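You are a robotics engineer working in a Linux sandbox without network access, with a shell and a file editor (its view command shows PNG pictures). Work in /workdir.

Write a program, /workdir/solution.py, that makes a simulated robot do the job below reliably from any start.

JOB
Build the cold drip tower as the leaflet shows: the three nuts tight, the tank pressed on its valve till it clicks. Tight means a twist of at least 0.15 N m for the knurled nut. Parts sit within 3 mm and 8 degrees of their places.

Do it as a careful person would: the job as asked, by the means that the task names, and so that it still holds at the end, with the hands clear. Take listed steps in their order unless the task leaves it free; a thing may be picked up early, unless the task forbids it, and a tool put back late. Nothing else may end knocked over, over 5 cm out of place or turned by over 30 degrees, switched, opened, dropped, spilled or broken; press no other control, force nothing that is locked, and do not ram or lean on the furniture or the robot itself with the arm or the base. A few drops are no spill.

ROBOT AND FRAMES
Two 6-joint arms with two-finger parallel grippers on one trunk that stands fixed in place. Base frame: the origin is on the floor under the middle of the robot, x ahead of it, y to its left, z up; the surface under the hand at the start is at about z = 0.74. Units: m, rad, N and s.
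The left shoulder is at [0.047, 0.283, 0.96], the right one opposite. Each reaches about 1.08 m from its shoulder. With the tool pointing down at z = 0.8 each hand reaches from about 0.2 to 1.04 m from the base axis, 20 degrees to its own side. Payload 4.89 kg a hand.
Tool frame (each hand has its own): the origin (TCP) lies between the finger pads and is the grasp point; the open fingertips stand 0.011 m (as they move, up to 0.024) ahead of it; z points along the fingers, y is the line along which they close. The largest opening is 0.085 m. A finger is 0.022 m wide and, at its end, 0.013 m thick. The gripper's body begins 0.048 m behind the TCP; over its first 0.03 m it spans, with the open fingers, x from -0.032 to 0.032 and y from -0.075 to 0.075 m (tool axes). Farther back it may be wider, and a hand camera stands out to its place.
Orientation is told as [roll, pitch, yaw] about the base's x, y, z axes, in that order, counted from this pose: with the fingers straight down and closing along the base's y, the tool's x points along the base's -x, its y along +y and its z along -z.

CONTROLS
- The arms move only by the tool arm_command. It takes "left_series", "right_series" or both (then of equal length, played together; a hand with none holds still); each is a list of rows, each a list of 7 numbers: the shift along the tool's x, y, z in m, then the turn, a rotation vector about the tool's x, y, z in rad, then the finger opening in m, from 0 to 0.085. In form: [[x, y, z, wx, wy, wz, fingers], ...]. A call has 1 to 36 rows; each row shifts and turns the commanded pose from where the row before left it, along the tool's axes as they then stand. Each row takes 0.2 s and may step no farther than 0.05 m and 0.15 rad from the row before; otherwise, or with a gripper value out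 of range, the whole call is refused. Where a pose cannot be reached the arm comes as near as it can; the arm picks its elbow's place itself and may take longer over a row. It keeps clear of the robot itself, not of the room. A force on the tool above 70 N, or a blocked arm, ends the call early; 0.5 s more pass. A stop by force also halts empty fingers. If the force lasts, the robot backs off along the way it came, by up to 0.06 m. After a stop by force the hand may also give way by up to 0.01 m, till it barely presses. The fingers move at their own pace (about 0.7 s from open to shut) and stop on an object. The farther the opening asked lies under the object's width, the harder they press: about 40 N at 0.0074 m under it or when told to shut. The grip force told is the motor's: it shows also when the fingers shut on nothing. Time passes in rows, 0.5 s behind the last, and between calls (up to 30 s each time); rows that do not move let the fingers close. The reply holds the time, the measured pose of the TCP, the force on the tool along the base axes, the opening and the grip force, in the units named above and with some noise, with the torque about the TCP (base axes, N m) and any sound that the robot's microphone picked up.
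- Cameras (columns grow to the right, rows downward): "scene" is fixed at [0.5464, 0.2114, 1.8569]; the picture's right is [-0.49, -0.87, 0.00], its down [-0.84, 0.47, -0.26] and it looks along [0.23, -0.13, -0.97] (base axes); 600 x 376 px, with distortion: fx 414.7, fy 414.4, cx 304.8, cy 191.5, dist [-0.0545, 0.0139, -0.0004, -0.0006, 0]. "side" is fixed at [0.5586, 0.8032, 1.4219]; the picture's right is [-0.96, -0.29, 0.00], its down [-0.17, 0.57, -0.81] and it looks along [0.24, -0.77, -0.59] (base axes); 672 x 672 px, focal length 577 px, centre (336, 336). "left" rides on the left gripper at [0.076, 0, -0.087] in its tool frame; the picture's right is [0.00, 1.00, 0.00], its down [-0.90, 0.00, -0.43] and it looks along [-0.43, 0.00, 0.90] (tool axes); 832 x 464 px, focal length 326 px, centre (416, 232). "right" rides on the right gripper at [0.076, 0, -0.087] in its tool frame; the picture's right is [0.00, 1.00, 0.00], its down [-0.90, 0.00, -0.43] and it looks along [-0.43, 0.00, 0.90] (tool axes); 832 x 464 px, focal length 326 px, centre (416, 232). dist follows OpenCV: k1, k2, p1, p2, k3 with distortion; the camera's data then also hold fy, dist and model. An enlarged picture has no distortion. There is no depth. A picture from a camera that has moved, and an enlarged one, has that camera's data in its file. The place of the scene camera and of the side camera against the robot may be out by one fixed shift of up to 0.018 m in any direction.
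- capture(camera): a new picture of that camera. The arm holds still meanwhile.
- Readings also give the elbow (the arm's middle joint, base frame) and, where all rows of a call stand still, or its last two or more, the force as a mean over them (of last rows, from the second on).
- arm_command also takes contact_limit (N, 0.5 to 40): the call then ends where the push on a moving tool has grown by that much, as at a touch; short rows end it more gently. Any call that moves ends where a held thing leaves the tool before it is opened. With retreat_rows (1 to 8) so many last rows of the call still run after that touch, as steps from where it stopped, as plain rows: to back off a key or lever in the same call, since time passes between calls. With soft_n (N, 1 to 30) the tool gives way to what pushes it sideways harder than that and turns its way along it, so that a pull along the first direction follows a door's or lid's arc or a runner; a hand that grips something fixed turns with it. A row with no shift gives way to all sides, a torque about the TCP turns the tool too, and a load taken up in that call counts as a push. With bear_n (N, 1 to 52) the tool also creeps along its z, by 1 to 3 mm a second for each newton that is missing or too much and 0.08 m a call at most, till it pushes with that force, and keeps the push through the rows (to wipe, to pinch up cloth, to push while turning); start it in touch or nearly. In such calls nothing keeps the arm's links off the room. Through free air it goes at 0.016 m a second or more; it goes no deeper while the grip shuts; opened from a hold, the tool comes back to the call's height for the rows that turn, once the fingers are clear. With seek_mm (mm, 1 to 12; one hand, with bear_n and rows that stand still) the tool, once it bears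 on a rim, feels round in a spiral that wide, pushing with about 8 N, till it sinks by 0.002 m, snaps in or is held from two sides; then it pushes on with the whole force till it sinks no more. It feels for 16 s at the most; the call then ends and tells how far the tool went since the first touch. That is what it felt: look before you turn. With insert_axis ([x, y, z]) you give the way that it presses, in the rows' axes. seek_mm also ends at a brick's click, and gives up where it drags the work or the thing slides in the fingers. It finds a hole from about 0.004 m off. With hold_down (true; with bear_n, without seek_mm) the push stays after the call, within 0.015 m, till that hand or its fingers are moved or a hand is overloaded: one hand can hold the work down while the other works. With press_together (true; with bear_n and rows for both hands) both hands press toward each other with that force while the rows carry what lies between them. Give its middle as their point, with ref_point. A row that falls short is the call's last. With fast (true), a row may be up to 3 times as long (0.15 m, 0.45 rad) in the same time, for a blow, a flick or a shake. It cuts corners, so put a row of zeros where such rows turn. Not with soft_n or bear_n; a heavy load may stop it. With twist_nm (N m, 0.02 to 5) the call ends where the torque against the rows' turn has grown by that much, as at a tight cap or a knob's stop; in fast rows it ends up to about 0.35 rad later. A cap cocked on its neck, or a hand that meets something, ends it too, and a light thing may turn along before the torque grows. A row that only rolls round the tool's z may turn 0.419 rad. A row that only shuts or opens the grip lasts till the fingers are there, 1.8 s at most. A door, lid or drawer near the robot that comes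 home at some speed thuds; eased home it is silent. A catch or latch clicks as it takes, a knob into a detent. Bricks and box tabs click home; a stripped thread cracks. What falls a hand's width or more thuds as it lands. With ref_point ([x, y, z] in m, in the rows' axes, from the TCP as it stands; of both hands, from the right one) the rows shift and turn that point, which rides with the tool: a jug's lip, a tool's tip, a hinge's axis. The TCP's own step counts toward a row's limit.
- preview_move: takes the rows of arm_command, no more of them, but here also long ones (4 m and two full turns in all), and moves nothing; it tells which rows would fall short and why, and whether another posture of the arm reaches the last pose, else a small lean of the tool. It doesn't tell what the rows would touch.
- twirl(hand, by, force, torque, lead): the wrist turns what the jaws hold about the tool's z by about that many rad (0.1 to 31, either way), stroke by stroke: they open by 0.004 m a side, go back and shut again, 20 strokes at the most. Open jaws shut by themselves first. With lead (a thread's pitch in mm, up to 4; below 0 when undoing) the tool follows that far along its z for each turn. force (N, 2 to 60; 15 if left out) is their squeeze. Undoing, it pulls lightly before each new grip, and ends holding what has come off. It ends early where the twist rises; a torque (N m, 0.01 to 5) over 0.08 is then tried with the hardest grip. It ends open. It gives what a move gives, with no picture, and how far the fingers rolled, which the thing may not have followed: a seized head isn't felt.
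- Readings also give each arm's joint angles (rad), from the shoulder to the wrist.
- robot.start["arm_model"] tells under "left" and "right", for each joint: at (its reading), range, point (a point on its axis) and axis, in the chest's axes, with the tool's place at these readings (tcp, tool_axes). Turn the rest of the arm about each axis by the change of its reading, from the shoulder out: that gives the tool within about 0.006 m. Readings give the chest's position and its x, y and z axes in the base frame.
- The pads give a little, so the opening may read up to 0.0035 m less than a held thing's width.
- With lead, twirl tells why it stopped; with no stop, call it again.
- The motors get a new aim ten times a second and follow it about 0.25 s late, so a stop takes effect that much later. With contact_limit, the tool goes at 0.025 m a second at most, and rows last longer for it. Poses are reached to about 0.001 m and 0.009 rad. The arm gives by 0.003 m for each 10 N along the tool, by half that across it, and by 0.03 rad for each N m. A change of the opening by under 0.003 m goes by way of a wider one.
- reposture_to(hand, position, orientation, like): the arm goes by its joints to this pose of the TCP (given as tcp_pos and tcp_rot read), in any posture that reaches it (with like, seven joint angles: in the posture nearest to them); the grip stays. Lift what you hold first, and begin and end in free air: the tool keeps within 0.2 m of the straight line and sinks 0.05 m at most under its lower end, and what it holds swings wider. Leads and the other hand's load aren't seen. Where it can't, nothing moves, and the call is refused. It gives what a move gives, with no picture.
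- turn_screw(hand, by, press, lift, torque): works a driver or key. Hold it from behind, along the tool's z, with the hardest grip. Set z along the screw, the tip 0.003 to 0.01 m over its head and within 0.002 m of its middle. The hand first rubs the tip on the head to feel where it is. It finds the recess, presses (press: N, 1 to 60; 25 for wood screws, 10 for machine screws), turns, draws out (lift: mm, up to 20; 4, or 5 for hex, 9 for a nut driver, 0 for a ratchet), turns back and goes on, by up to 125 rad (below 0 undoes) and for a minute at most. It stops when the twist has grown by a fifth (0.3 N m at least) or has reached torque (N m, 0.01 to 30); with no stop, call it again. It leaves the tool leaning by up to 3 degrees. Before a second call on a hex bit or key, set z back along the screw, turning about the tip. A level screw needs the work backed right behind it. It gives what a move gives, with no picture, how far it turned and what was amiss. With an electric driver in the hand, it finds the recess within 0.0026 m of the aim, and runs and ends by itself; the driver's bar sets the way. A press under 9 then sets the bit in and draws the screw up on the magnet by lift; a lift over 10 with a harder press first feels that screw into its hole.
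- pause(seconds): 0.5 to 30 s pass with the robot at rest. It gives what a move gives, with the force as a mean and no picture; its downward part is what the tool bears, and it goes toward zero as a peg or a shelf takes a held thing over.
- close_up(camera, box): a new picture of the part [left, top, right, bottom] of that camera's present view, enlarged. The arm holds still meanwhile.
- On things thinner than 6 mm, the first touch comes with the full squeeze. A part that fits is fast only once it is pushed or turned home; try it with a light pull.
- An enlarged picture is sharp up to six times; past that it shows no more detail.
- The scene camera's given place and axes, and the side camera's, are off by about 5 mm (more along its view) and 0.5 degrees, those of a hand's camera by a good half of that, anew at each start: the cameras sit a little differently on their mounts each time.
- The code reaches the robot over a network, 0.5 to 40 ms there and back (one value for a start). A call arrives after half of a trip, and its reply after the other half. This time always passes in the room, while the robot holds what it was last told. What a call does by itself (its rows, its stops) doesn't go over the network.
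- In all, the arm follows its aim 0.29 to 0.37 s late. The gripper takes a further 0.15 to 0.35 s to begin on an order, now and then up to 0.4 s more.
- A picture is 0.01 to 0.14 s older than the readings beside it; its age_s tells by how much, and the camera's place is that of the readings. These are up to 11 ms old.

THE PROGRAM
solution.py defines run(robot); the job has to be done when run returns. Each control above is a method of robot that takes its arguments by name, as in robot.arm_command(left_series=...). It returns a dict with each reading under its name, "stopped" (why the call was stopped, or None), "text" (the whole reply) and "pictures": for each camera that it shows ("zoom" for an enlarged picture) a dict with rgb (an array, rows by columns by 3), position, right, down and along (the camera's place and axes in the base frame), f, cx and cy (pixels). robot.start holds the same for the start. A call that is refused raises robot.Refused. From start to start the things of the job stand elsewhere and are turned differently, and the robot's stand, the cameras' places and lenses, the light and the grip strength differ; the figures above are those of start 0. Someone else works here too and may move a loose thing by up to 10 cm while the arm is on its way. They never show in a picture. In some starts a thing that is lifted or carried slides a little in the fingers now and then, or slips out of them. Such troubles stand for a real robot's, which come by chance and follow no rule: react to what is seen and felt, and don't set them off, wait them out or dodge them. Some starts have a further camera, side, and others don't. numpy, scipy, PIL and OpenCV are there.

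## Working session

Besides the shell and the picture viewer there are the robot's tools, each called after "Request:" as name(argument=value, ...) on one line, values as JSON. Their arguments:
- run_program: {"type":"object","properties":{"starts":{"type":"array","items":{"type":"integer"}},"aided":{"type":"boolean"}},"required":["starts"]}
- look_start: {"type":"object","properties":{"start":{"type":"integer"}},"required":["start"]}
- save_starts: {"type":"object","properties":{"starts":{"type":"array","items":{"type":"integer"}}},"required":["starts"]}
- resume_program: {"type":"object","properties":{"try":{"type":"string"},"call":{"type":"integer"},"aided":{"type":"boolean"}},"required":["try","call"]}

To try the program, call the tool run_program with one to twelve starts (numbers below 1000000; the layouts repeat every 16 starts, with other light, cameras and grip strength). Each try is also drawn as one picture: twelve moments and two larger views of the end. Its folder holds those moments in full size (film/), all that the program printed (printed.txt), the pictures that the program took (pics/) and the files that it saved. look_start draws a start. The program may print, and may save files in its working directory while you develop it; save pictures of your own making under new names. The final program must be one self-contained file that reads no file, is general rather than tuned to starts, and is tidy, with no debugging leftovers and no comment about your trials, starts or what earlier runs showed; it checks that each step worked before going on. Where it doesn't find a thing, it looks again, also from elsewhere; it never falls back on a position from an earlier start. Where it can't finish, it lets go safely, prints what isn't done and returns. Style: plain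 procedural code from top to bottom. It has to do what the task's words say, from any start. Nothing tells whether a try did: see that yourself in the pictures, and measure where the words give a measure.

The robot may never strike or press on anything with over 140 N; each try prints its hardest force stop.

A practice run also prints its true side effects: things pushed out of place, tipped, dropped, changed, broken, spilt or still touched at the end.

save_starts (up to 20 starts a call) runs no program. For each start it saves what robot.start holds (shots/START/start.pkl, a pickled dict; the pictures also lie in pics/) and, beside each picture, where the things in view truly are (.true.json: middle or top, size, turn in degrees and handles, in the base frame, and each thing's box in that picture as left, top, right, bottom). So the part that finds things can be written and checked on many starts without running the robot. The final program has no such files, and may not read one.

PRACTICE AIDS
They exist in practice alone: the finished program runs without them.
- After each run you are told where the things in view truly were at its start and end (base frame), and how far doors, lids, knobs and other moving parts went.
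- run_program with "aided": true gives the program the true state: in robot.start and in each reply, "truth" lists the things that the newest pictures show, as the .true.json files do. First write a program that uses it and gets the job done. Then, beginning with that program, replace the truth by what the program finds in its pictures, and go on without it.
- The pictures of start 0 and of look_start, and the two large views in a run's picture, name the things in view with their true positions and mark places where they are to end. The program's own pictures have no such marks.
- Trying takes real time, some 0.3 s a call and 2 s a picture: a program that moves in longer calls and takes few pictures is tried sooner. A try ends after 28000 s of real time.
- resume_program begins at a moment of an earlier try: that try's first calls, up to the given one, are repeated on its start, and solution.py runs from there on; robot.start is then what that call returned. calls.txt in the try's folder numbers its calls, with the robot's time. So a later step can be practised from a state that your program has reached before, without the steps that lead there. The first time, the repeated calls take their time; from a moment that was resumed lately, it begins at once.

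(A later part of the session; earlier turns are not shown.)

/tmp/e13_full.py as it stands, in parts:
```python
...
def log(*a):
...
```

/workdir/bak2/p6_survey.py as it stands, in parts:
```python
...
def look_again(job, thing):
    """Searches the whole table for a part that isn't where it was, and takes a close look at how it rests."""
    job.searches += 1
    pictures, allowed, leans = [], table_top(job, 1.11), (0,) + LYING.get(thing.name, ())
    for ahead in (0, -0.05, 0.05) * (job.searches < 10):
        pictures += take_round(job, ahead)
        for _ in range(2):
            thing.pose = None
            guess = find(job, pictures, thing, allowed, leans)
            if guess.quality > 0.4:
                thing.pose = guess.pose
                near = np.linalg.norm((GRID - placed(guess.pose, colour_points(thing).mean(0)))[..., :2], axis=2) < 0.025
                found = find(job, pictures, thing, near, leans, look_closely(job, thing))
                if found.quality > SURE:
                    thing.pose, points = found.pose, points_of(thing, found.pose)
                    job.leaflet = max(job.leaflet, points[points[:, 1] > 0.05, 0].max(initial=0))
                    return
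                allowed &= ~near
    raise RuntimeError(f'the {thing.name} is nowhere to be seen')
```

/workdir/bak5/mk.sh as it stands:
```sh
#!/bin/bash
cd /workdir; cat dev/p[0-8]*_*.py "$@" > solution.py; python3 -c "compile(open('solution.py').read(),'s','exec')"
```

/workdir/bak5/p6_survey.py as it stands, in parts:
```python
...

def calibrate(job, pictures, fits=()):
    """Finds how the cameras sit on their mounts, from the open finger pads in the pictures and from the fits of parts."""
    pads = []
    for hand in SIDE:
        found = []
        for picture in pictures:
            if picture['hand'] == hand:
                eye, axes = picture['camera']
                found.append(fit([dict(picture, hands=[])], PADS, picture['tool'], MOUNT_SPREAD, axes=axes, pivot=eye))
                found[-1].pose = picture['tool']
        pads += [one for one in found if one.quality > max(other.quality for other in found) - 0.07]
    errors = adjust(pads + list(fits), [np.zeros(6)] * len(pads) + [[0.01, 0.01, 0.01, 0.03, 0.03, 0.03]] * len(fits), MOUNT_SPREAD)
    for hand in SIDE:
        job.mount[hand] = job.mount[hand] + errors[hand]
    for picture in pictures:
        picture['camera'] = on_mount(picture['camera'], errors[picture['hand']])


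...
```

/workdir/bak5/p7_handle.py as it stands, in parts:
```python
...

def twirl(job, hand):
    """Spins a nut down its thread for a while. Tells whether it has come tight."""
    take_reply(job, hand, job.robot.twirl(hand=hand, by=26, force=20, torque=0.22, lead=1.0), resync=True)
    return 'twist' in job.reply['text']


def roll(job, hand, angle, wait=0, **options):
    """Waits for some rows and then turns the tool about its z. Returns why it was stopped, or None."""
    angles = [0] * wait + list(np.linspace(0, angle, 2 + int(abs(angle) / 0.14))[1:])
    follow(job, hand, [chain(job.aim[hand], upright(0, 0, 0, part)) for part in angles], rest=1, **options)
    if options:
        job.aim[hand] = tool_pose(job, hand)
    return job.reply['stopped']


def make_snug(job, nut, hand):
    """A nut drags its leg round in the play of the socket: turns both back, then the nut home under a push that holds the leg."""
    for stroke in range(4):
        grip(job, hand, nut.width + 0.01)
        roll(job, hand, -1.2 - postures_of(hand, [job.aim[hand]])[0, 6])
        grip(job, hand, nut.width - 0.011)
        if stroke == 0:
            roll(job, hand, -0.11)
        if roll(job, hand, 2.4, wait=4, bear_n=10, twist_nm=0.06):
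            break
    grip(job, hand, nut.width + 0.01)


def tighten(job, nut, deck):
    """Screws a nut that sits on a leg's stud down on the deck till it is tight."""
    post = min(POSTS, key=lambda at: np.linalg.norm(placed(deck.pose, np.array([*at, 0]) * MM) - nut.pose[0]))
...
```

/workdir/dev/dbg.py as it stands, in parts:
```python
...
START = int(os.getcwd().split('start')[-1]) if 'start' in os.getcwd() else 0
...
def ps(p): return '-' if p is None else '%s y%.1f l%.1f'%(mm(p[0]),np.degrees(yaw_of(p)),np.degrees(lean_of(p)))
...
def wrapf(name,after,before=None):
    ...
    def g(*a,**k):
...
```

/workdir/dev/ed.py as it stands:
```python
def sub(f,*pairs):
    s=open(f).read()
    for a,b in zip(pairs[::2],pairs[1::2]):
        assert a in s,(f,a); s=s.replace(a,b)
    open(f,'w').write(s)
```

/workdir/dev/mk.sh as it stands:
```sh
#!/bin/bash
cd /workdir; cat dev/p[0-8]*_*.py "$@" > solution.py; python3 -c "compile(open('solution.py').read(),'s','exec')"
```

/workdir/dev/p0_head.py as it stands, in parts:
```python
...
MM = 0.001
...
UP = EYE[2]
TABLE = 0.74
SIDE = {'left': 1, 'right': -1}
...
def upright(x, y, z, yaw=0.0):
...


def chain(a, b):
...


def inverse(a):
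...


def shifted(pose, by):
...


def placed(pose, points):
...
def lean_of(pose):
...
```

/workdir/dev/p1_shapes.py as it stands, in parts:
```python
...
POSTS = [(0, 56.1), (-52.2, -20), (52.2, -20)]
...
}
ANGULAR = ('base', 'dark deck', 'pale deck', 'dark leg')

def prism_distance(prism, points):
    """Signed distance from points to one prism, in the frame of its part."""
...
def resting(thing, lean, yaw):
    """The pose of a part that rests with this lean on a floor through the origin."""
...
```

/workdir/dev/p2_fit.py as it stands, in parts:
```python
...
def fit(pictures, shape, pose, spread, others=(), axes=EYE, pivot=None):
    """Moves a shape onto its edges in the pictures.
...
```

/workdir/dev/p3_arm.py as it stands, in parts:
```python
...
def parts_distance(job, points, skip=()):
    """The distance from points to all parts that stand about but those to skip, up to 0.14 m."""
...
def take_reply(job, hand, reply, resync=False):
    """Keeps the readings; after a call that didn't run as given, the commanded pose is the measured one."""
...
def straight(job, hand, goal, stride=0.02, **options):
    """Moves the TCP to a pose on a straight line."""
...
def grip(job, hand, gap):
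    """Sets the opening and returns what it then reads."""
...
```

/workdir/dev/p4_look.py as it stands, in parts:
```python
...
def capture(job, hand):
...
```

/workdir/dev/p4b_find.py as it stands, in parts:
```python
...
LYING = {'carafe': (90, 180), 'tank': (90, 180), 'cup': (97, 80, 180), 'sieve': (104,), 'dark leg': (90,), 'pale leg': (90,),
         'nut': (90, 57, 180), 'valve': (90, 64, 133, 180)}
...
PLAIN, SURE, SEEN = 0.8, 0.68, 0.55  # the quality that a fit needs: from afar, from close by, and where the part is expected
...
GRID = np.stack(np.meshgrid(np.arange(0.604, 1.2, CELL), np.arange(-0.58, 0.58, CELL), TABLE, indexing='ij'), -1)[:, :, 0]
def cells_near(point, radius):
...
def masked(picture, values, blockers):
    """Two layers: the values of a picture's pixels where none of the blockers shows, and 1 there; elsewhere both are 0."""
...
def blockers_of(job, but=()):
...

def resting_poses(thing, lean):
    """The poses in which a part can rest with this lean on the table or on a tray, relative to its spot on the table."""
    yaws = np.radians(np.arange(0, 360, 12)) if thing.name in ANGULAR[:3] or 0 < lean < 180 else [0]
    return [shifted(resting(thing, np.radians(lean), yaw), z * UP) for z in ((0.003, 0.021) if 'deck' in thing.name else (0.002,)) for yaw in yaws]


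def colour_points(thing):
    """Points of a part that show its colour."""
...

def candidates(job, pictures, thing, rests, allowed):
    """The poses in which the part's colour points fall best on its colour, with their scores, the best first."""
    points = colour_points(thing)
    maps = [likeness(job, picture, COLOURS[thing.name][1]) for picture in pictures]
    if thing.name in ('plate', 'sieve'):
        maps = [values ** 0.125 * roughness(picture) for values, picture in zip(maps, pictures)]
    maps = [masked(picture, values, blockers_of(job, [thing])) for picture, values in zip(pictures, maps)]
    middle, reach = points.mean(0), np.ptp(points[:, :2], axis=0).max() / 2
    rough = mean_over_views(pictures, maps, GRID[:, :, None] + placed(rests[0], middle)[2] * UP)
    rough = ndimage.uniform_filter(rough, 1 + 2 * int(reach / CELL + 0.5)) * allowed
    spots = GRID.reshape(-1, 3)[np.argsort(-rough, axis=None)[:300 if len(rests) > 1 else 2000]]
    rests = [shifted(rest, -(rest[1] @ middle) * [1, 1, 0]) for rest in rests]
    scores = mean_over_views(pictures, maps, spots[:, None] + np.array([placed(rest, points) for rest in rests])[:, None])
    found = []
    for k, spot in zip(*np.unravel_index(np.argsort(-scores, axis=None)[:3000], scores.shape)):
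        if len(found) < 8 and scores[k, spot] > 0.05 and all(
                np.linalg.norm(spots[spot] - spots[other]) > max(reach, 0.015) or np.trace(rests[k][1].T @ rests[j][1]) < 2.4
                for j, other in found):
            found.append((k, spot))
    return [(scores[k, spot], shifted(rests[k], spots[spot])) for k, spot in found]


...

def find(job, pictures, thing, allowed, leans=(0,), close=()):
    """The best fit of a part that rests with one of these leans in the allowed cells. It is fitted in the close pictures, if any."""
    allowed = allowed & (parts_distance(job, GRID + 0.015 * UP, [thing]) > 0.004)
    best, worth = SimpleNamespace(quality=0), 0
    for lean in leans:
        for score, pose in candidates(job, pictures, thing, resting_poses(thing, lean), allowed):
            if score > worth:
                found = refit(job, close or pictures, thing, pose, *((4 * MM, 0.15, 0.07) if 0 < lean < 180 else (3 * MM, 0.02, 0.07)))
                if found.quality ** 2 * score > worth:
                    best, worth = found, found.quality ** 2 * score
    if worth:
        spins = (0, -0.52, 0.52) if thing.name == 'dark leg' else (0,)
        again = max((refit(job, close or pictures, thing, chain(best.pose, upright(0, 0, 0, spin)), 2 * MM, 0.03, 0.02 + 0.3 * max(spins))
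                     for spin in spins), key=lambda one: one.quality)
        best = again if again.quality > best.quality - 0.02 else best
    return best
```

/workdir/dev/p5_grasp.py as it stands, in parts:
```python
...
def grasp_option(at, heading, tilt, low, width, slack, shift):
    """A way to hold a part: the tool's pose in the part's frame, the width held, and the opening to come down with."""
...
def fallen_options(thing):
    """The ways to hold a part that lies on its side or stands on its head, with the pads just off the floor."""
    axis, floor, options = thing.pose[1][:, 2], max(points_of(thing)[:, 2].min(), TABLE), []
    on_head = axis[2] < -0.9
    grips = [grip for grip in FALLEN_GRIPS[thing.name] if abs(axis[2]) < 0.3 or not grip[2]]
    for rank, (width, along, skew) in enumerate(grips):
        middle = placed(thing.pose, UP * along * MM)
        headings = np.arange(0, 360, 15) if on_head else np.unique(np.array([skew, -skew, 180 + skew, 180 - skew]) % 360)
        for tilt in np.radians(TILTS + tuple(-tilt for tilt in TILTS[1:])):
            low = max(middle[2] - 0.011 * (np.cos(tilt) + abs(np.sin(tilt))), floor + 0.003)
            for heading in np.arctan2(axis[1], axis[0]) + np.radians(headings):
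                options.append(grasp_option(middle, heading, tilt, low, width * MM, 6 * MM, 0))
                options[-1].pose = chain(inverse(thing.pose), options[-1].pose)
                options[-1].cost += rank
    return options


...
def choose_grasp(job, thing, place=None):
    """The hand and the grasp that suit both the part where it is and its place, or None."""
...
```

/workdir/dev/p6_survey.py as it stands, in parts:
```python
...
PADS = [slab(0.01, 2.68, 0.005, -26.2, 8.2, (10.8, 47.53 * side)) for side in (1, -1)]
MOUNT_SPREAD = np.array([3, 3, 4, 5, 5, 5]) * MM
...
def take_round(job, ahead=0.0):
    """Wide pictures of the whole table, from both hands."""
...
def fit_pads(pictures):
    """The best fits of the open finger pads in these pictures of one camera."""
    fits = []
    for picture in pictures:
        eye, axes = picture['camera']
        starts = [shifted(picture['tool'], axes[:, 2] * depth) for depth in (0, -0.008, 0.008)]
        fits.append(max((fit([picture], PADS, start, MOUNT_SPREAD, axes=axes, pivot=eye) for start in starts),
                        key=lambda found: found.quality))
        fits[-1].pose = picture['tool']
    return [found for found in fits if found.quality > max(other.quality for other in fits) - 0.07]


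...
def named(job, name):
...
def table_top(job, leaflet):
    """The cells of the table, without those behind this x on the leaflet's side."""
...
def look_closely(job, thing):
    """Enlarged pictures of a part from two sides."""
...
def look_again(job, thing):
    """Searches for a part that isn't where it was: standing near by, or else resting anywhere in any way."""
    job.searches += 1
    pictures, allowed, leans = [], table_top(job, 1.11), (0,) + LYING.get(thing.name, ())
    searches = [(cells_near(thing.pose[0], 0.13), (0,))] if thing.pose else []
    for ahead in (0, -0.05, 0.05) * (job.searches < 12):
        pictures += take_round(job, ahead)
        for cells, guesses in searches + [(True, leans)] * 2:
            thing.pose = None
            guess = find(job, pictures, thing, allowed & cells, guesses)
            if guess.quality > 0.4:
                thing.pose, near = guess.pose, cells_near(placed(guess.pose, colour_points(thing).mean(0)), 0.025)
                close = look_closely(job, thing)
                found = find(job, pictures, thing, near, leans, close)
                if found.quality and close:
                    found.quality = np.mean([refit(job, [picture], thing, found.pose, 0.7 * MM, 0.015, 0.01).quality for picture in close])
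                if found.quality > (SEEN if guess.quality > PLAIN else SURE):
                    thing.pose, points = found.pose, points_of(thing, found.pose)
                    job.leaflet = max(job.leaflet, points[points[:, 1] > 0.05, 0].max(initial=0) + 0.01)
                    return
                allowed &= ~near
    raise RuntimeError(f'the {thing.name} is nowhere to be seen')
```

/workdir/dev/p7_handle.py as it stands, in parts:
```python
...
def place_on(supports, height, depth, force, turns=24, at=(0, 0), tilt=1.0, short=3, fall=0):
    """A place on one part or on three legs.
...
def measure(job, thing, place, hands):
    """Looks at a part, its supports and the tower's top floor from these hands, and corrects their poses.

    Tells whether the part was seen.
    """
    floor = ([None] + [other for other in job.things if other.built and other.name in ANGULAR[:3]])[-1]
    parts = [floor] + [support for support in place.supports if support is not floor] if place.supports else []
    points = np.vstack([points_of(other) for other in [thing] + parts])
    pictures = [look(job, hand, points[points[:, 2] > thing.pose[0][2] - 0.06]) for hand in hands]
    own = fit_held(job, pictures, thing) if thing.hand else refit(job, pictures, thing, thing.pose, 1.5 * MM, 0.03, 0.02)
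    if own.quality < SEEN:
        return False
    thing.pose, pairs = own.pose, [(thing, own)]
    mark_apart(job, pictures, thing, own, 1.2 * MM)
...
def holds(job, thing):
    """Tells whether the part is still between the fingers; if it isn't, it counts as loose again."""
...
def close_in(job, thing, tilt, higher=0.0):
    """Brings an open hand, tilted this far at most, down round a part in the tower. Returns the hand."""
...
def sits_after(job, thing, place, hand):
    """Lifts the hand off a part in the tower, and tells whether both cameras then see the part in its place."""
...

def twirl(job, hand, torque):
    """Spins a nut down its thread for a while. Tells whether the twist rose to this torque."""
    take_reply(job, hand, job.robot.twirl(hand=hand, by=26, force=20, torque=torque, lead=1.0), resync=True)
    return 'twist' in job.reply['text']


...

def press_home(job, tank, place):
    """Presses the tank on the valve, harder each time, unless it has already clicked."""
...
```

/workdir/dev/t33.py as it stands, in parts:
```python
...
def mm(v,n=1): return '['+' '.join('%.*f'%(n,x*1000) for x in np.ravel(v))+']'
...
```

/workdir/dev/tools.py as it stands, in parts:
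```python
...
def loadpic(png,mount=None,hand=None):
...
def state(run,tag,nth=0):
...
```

```bash
cd /workdir/dev; cp ../bak5/p6_survey.py .; python3 - <<'E'
from ed import sub
sub('p6_survey.py',
'''def calibrate(job, pictures, fits=()):
    """Finds how the cameras sit on their mounts, from the open finger pads in the pictures and from the fits of parts."""
    pads = []
    for hand in SIDE:
        found = []
        for picture in pictures:
            if picture['hand'] == hand:
                eye, axes = picture['camera']
                found.append(fit([dict(picture, hands=[])], PADS, picture['tool'], MOUNT_SPREAD, axes=axes, pivot=eye))
                found[-1].pose = picture['tool']
''','''def fit_pads(picture):
    """The edges of the open finger pads in a picture, held against where the pads truly are."""
    eye, axes = picture['camera']
    found = max((fit([dict(picture, hands=[])], PADS, shifted(picture['tool'], axes[:, 2] * depth), MOUNT_SPREAD, axes=axes, pivot=eye)
                 for depth in (0, -0.008, 0.008)), key=lambda one: one.quality)
    found.pose = picture['tool']
    return found


def calibrate(job, pictures, fits=()):
    """Finds how the cameras sit on their mounts, from the open finger pads in the pictures and from the fits of parts."""
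    pads = []
    for hand in SIDE:
        found = [fit_pads(picture) for picture in pictures if picture['hand'] == hand]
''',
'''    fits = []
    for thing in job.things:
        fits.append(find(job, pictures, thing, table_top(job, 1.015)))
        thing.pose = fits[-1].pose if fits[-1].quality > SURE else None
    calibrate(job, pictures, [found for thing, found in zip(job.things, fits) if thing.pose is not None])
    for thing, found in zip(job.things, fits):
        thing.pose = thing.pose and found.pose
''','''    for _ in range(2):
        fits = []
        for thing in job.things:
            fits.append(find(job, pictures, thing, table_top(job, 1.015)))
            thing.pose = fits[-1].pose if fits[-1].quality > SURE else None
        calibrate(job, pictures, [found for found in fits if found.quality > SURE])
    for thing, found in zip(job.things, fits):
        thing.pose = thing.pose and found.pose
''',
'''    """Searches for a part that isn't where it was: standing near by, or else resting anywhere in any way."""
    job.searches += 1
    pictures, allowed, leans = [], table_top(job, 1.11), (0,) + LYING.get(thing.name, ())
    searches = [(cells_near(thing.pose[0], 0.13), (0,))] if thing.pose else []
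    for ahead in (0, -0.05, 0.05) * (job.searches < 12):
        pictures += take_round(job, ahead)
        for cells, guesses in searches + [(True, leans)] * 2:
            thing.pose = None
            guess = find(job, pictures, thing, allowed & cells, guesses)
            if guess.quality > 0.4:
                thing.pose, near = guess.pose, cells_near(placed(guess.pose, colour_points(thing).mean(0)), 0.025)
                close = look_closely(job, thing)
                found = find(job, pictures, thing, near, leans, close)
''','''    """Searches for a part that isn't where it was: standing near by, or else resting in any way on the table, the base or a deck."""
    job.searches += 1
    pictures, allowed, leans = [], table_top(job, 1.11), (0,) + LYING.get(thing.name, ())
    searches = [(cells_near(thing.pose[0], 0.13), (0,), None)] if thing.pose else []
    floors = [other for other in job.things if other.name in FLOORS and thing.name not in FLOORS and other.pose and thing.pose]
    searches += [(True, leans, floor) for floor in [None] + floors + [None]]
    for ahead in (0, -0.05, 0.05) * (job.searches < 12):
        pictures += take_round(job, ahead)
        for cells, guesses, floor in searches:
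            thing.pose = None
            guess = find(job, pictures, thing, allowed & cells, guesses, floor)
            if guess.quality > 0.4:
                thing.pose, near = guess.pose, cells_near(placed(guess.pose, colour_points(thing).mean(0)), 0.025)
                close = look_closely(job, thing)
                found = find(job, pictures, thing, near, leans, floor, close)
''')
sub('p1_shapes.py',"ANGULAR = ('base', 'dark deck', 'pale deck', 'dark leg')","FLOORS = ('base', 'dark deck', 'pale deck')\nANGULAR = FLOORS + ('dark leg',)")
sub('p7_handle.py',"ANGULAR[:3]","FLOORS")
sub('p4b_find.py',"ANGULAR[:3]","FLOORS",
'''def resting_poses(thing, lean):
    """The poses in which a part can rest with this lean on the table or on a tray, relative to its spot on the table."""
''','''def resting_poses(thing, lean, height):
    """The poses in which a part can rest with this lean on a floor at about this height, relative to its spot on the table."""
''',
'''    return [shifted(resting(thing, np.radians(lean), yaw), z * UP) for z in ((0.003, 0.021) if 'deck' in thing.name else (0.002,)) for yaw in yaws]''',
'''    heights = (0.003, 0.021) if 'deck' in thing.name else (0.002,)
    return [shifted(resting(thing, np.radians(lean), yaw), (height + z) * UP) for z in heights for yaw in yaws]''',
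"def candidates(job, pictures, thing, rests, allowed):","def candidates(job, pictures, thing, rests, allowed, blockers):",
"maps = [masked(picture, values, blockers_of(job, [thing])) for picture","maps = [masked(picture, values, blockers) for picture",
'''def find(job, pictures, thing, allowed, leans=(0,), close=()):
    """The best fit of a part that rests with one of these leans in the allowed cells. It is fitted in the close pictures, if any."""
    allowed = allowed & (parts_distance(job, GRID + 0.015 * UP, [thing]) > 0.004)
    best, worth = SimpleNamespace(quality=0), 0
    for lean in leans:
        for score, pose in candidates(job, pictures, thing, resting_poses(thing, lean), allowed):
''','''def find(job, pictures, thing, allowed, leans=(0,), floor=None, close=()):
    """The best fit of a part that rests with one of these leans in the allowed cells, on the table or on a floor of the tower.

    It is fitted in the close pictures, if any.
    """
    height, below = 0, [thing]
    if floor:
        height = floor.pose[0][2] + floor.shape[0][7] - TABLE
        below += [floor] + [other for other in job.things if other.pose and other.pose[0][2] < TABLE + height - 0.03]
        allowed = allowed & (prism_distance(floor.shape[0][:6] + (-1, 1), placed(inverse(floor.pose), GRID)) < 0)
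    allowed = allowed & (parts_distance(job, GRID + (height + 0.015) * UP, below) > 0.004)
    best, worth = SimpleNamespace(quality=0), 0
    for lean in leans:
        for score, pose in candidates(job, pictures, thing, resting_poses(thing, lean, height), allowed, blockers_of(job, below)):
''')
s=open('p7_handle.py').read()
a=s.index('def twirl(job, hand'); b=s.index('def press_home')
new='''def twirl(job, hand):
    """Spins a nut down its thread for a while. Tells whether it has come tight."""
    take_reply(job, hand, job.robot.twirl(hand=hand, by=26, force=20, torque=0.24, lead=1.0), resync=True)
    return 'twist' in job.reply['text']


def ease_back(job, nut, hand):
    """A nut drags its leg round to the end of the play in the sockets: turns both back to the middle of that play."""
    grip(job, hand, nut.width - 0.011)
    straight(job, hand, chain(job.aim[hand], upright(0, 0, 0, -0.1)), 0.003, rest=1)
    grip(job, hand, nut.width + 0.01)


def tighten(job, nut, deck):
    """Screws a nut that sits on a leg's stud down on the deck till it is tight."""
    post = min(POSTS, key=lambda at: np.linalg.norm(placed(deck.pose, np.array([*at, 0]) * MM) - nut.pose[0]))
    for _ in range(3):
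        hand = close_in(job, nut, 0, 3.5 * MM)
        height = job.aim[hand][0][2]
        tight = any(twirl(job, hand) for _ in range(4))
        sunk = min(height - job.aim[hand][0][2], 6.5 * MM)
        if tight:
            ease_back(job, nut, hand)
            nut.pose = shifted(nut.pose, -UP * sunk)
        if (sits_after(job, nut, place_on([deck], 10.5, 0, 0, at=post), hand) or sunk > 4.5 * MM) and tight:
            return
    raise RuntimeError('a nut does not come tight')


'''
open('p7_handle.py','w').write(s[:a]+new+s[b:])
E
cat > x1.py <<'E'


def yaws(job):
    tr=job.robot.capture(camera='scene').get('truth',[])+job.robot.capture(camera=HAND[0]).get('truth',[])
    return ' '.join(sorted({'%s:%.0f'%(t['name'][0]+t['name'].split()[-1][0],t['yaw']) for t in tr if any(k in t['name'] for k in ('leg','nut')) and abs(t['centre'][1]-LEG[0][1])<0.02 and abs(t['centre'][0]-LEG[0][0])<0.02}))
LEG=[0]; HAND=['left']
def _t0(job,nut,deck): LEG[0]=nut.pose[0]; log('== TIGHTEN')
wrapf('tighten',lambda r,m,job,*a:log('  => tight',yaws(job)),_t0)
def ease_back(job,nut,hand):
    HAND[0]=hand; a=yaws(job)
    grip(job, hand, nut.width - 0.011); b=yaws(job); t0=job.reply[hand+'_wrist_torque'][2]
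    straight(job, hand, chain(job.aim[hand], upright(0, 0, 0, -0.1)), 0.003, rest=3); c=yaws(job); t1=job.reply[hand+'_wrist_torque'][2]
    grip(job, hand, nut.width + 0.01)
    log('  EASE',a,'| grip',b,t0,'| back',c,t1,'| open',yaws(job))
wrapf('press_home',lambda r,m,job,t,p:log('  clicked',job.clicked))
E
cat > t34.py <<'E'
from t33 import *
import time
run='034_start224'; job=state(run,'nut'); 
fs=[f for f in sorted(glob.glob(f'/workdir/runs/{run}/pics/*.png')) if ('left' in f or 'right' in f) and '000_' not in f][8:16]
pics=[loadpic(f,job.mount['left' if 'left' in f else 'right']) for f in fs]
nut=min(named(job,'nut'),key=lambda t:np.linalg.norm(t.pose[0]-[0.7,0.06,0.74])); nut.pose=None
for floor in [None]+job.things[:3]:
    t=time.time(); g=find(job,pics,nut,table_top(job,1.11),(0,)+LYING['nut'],floor); print(floor and floor.name,g.quality,g.quality and (mm(g.pose[0]),np.degrees(lean_of(g.pose))),time.time()-t)
    if floor is job.things[0]: best=g
nut.pose=best.pose
print(choose_grasp(job,nut))
E
python3 t34.py
```

```text
None 0.7735368956743003 ('[1047.2 116.7 746.8]', np.float64(50.91966562642502)) 7.6961729526519775
base 0.8643702906350915 ('[809.8 36.7 771.6]', np.float64(88.52271445721136)) 3.8130927085876465
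dark deck 0.4606164383561644 ('[615.3 202.3 784.0]', np.float64(179.60671761126065)) 2.6076037883758545
pale deck 0.5011286681715575 ('[688.6 269.5 769.2]', np.float64(0.9067630834490885)) 5.602525472640991
None
```

```bash
cd /workdir/dev; python3 - <<'E'
from ed import sub
sub('p5_grasp.py',
'''    """The ways to hold a part that lies on its side or stands on its head, with the pads just off the floor."""''',
'''    """The ways to hold a part that lies on its side or stands on its head: with the pads just off the floor, or else with their ends."""''',
'''            low = max(middle[2] - 0.011 * (np.cos(tilt) + abs(np.sin(tilt))), floor + 0.003)
            for heading in np.arctan2(axis[1], axis[0]) + np.radians(headings):
                options.append(grasp_option(middle, heading, tilt, low, width * MM, 6 * MM, 0))
                options[-1].pose = chain(inverse(thing.pose), options[-1].pose)
                options[-1].cost += rank
''','''            deep = max(middle[2] - 0.011 * (np.cos(tilt) + abs(np.sin(tilt))), floor + 0.003)
            for low, cost in [(deep, rank)] + [(middle[2] - 0.0045, rank + 3)] * (abs(tilt) < 0.3):
                for heading in np.arctan2(axis[1], axis[0]) + np.radians(headings):
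                    options.append(grasp_option(middle, heading, tilt, low, width * MM, 6 * MM, 0))
                    options[-1].pose = chain(inverse(thing.pose), options[-1].pose)
                    options[-1].cost += cost
''')
sub('p5_grasp.py',"* (abs(tilt) < 0.3):","* int(abs(tilt) < 0.3):")
E
cat >> t34.py <<'E'
c=choose_grasp(job,nut); print(c and (c[0],c[1].width,mm(chain(nut.pose,c[1].pose)[0])))
pickle.dump(dict(vars(job)),open('/tmp/j224.pkl','wb'))
E
python3 t34.py | tail -2; cat t19.py; cat t6.py | head -50
```

```text
       [-9.99667624e-01,  3.05524723e-17, -2.57806400e-02]])), cost=np.float64(3.0), width=0.024, opening=0.036000000000000004))
('left', 0.024, '[826.2 43.9 791.4]')
# dry recovery: python3 dev/t19.py run name nth trials seed
import sys,os,json,glob,pickle
run_,name,nth,N,seed=sys.argv[1],sys.argv[2],int(sys.argv[3]),int(sys.argv[4]),int(sys.argv[5])
sys.argv=['x','%d'%(900+seed)]
exec(open('/workdir/dev/t17.py').read().split('run(Fake())')[0])
def dump_state(*a): pass
def measure(*a): return True
def look(job,hand,*a,**k): return dict(camera=chain(tool_pose(job,hand),CAMERA))
def refit(job,p,t,pose,*a): return SimpleNamespace(pose=pose,quality=0.9,marks=[])
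EV=[]
_m=move
def move(job,thing,place):
    r=_m(job,thing,place)
    if r: EV.append('P' if place.supports else ('L' if lean_of(place.pose)>1 else 'U'))
    return r
rng=np.random.default_rng(seed)
def load():
    n=[int(l.split()[2]) for l in open(f'/workdir/runs/{run_}/log.txt') if 'STATE' in l and l.strip().endswith(name)][nth]
    job=SimpleNamespace(**pickle.load(open(f'/workdir/runs/{run_}/state{n:04d}.pkl','rb')))
    job.robot=Counter(Fake()); job.reply=job.robot.start; job.aim={h:tool_pose(job,h) for h in SIDE}; job.leaflet=1.03; job.bumps=0; job.right_edge=GRID[job.on_table][:,1].min(); JOB[0]=job
    job.table_room,job.tray_room=job.table_room[-len(GRID):],job.tray_room[-len(GRID):]
    job.rims=getattr(job,'rims',job.table_room<-1)
    for t in job.things: t.shape=SHAPES[t.name]
    return job
for k in range(N):
    job=load(); steps=leaflet_steps(job); thing,place=[s for s in steps if not s[0].built][0]
    while True:
        lean=rng.choice(LYING[thing.name]); yaw=rng.uniform(0,6.28); at=np.array([rng.uniform(0.63,1.0),rng.uniform(-0.45,0.3),TABLE])
        thing.pose=shifted(resting(thing,np.radians(lean),yaw),at)
        if parts_distance(job,points_of(thing),[thing]).min()>0.004 and points_of(thing)[:,0].min()>0.6: break
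    EV.clear(); t0=time.process_time(); ok=False; gap=parts_distance(job,points_of(thing),[thing]).min(); d=np.linalg.norm((at-job.site[0])[:2])
    for attempt in range(4):
        if move(job,thing,place): ok=True; break
        if attempt==3 or not set_aside(job,thing): break
    print(thing.name,lean,'%3.0f'%np.degrees(yaw),at[:2].round(2),'gap %.3f site %.2f'%(gap,d),''.join(EV),'OK' if ok else 'FAIL','%.0fs'%(time.process_time()-t0),flush=True)
exec(open('/workdir/solution.py').read())
import json,glob
st=pickle.load(open('/workdir/shots/0/start.pkl','rb'))
class Fake:
    Refused=ValueError
    def __init__(s): s.start=dict(st,truth=json.load(open('/workdir/shots/0/pics/000_side.true.json'))['things']); s.now=dict(s.start); s.t=0
    def arm_command(s,left_series=None,right_series=None,**k):
        for h,rows in (('left',left_series),('right',right_series)):
            if rows is None: continue
            assert 1<=len(rows)<=36
            p=np.array(s.now[h+'_tcp_pos']); R=Rotation.from_euler('xyz',s.now[h+'_tcp_rot']).as_matrix()@FINGERS_DOWN
            for r in rows:
                assert np.linalg.norm(r[:3])<=0.05 and np.linalg.norm(r[3:6])<=0.15,r
                p=p+R@r[:3]; R=R@turn(r[3:6])
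            s.now=dict(s.now,text='',stopped=None); s.now[h+'_tcp_pos']=np.round(p,5).tolist(); s.now[h+'_tcp_rot']=Rotation.from_matrix(R@FINGERS_DOWN).as_euler('xyz').tolist(); s.now[h+'_finger_gap']=rows[-1][6]
            s.now['time_s']+=0.2*len(rows)+0.5
        return s.now
    def capture(s,camera): return dict(s.now,truth=[],pictures=st['pictures'])
    def close_up(s,camera,box): return dict(s.now,truth=[],pictures={'zoom':st['pictures'][camera]})
    def twirl(s,**k): return s.now
for v in (0,64):
    os.makedirs('/tmp/f_start%d'%v,exist_ok=True); os.chdir('/tmp/f_start%d'%v); open('log.txt','w')
    _t=tell
    def tell(job,name,cams=(),near=None): return upright(0.772,0.075,0.74,-np.pi/2) if name=='base' and near is not None and abs(near[0]-0.772)<0.001 else None
    run(Fake())
```

```bash
cd /workdir/dev; cat > x3.py <<'E'


# stress test of the recovery: the fingers are opened on purpose in mid carry
RNG=np.random.default_rng(START)
DROPS={'nut':[0,1,1],'valve':[1]} if START%2 else {'carafe':[1],'nut':[0,0,1]}
SEENP=[]
_follow=follow
ARMED=[None]
def follow(job,hand,poses,rest=0,**k):
    if ARMED[0] is not None and ARMED[0].hand==hand and len(poses)>5 and not k:
        thing=ARMED[0]; ARMED[0]=None
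        n=max(2,int(len(poses)*RNG.uniform(0.25,0.9))); gap=job.gap[hand]
        _follow(job,hand,poses[:n]); log('  DROP',thing.name,ps(thing.pose))
        grip(job,hand,thing.width+0.012); grip(job,hand,gap); holds(job,thing)
        return 'dropped'
    return _follow(job,hand,poses,rest,**k)
def _arm(job,thing,place):
    if place.supports and not any(t is thing for t in SEENP):
        SEENP.append(thing); l=DROPS.get(thing.name,[])
        if l and l.pop(0): ARMED[0]=thing
wrapf('bring_over',lambda r,m,*a:ARMED.__setitem__(0,None),_arm)
E
cd ..; dev/mk.sh dev/dbg.py dev/x1.py dev/x3.py;  python3 dev/t17.py 7 /workdir/runs/029_start176/survey.pkl 2>&1 | tail -12
```

```text
The dark leg is in place.
The dark leg is in place.
The dark leg is in place.
The dark deck is in place.
The cup is in place.
The sieve is in place.
The plate is in place.
The pale leg is in place.
The pale leg is in place.
The pale leg is in place.
The pale deck is in place.
Stopped: a nut does not come tight. Not in place: tank, lid, valve, nut, nut, nut
```

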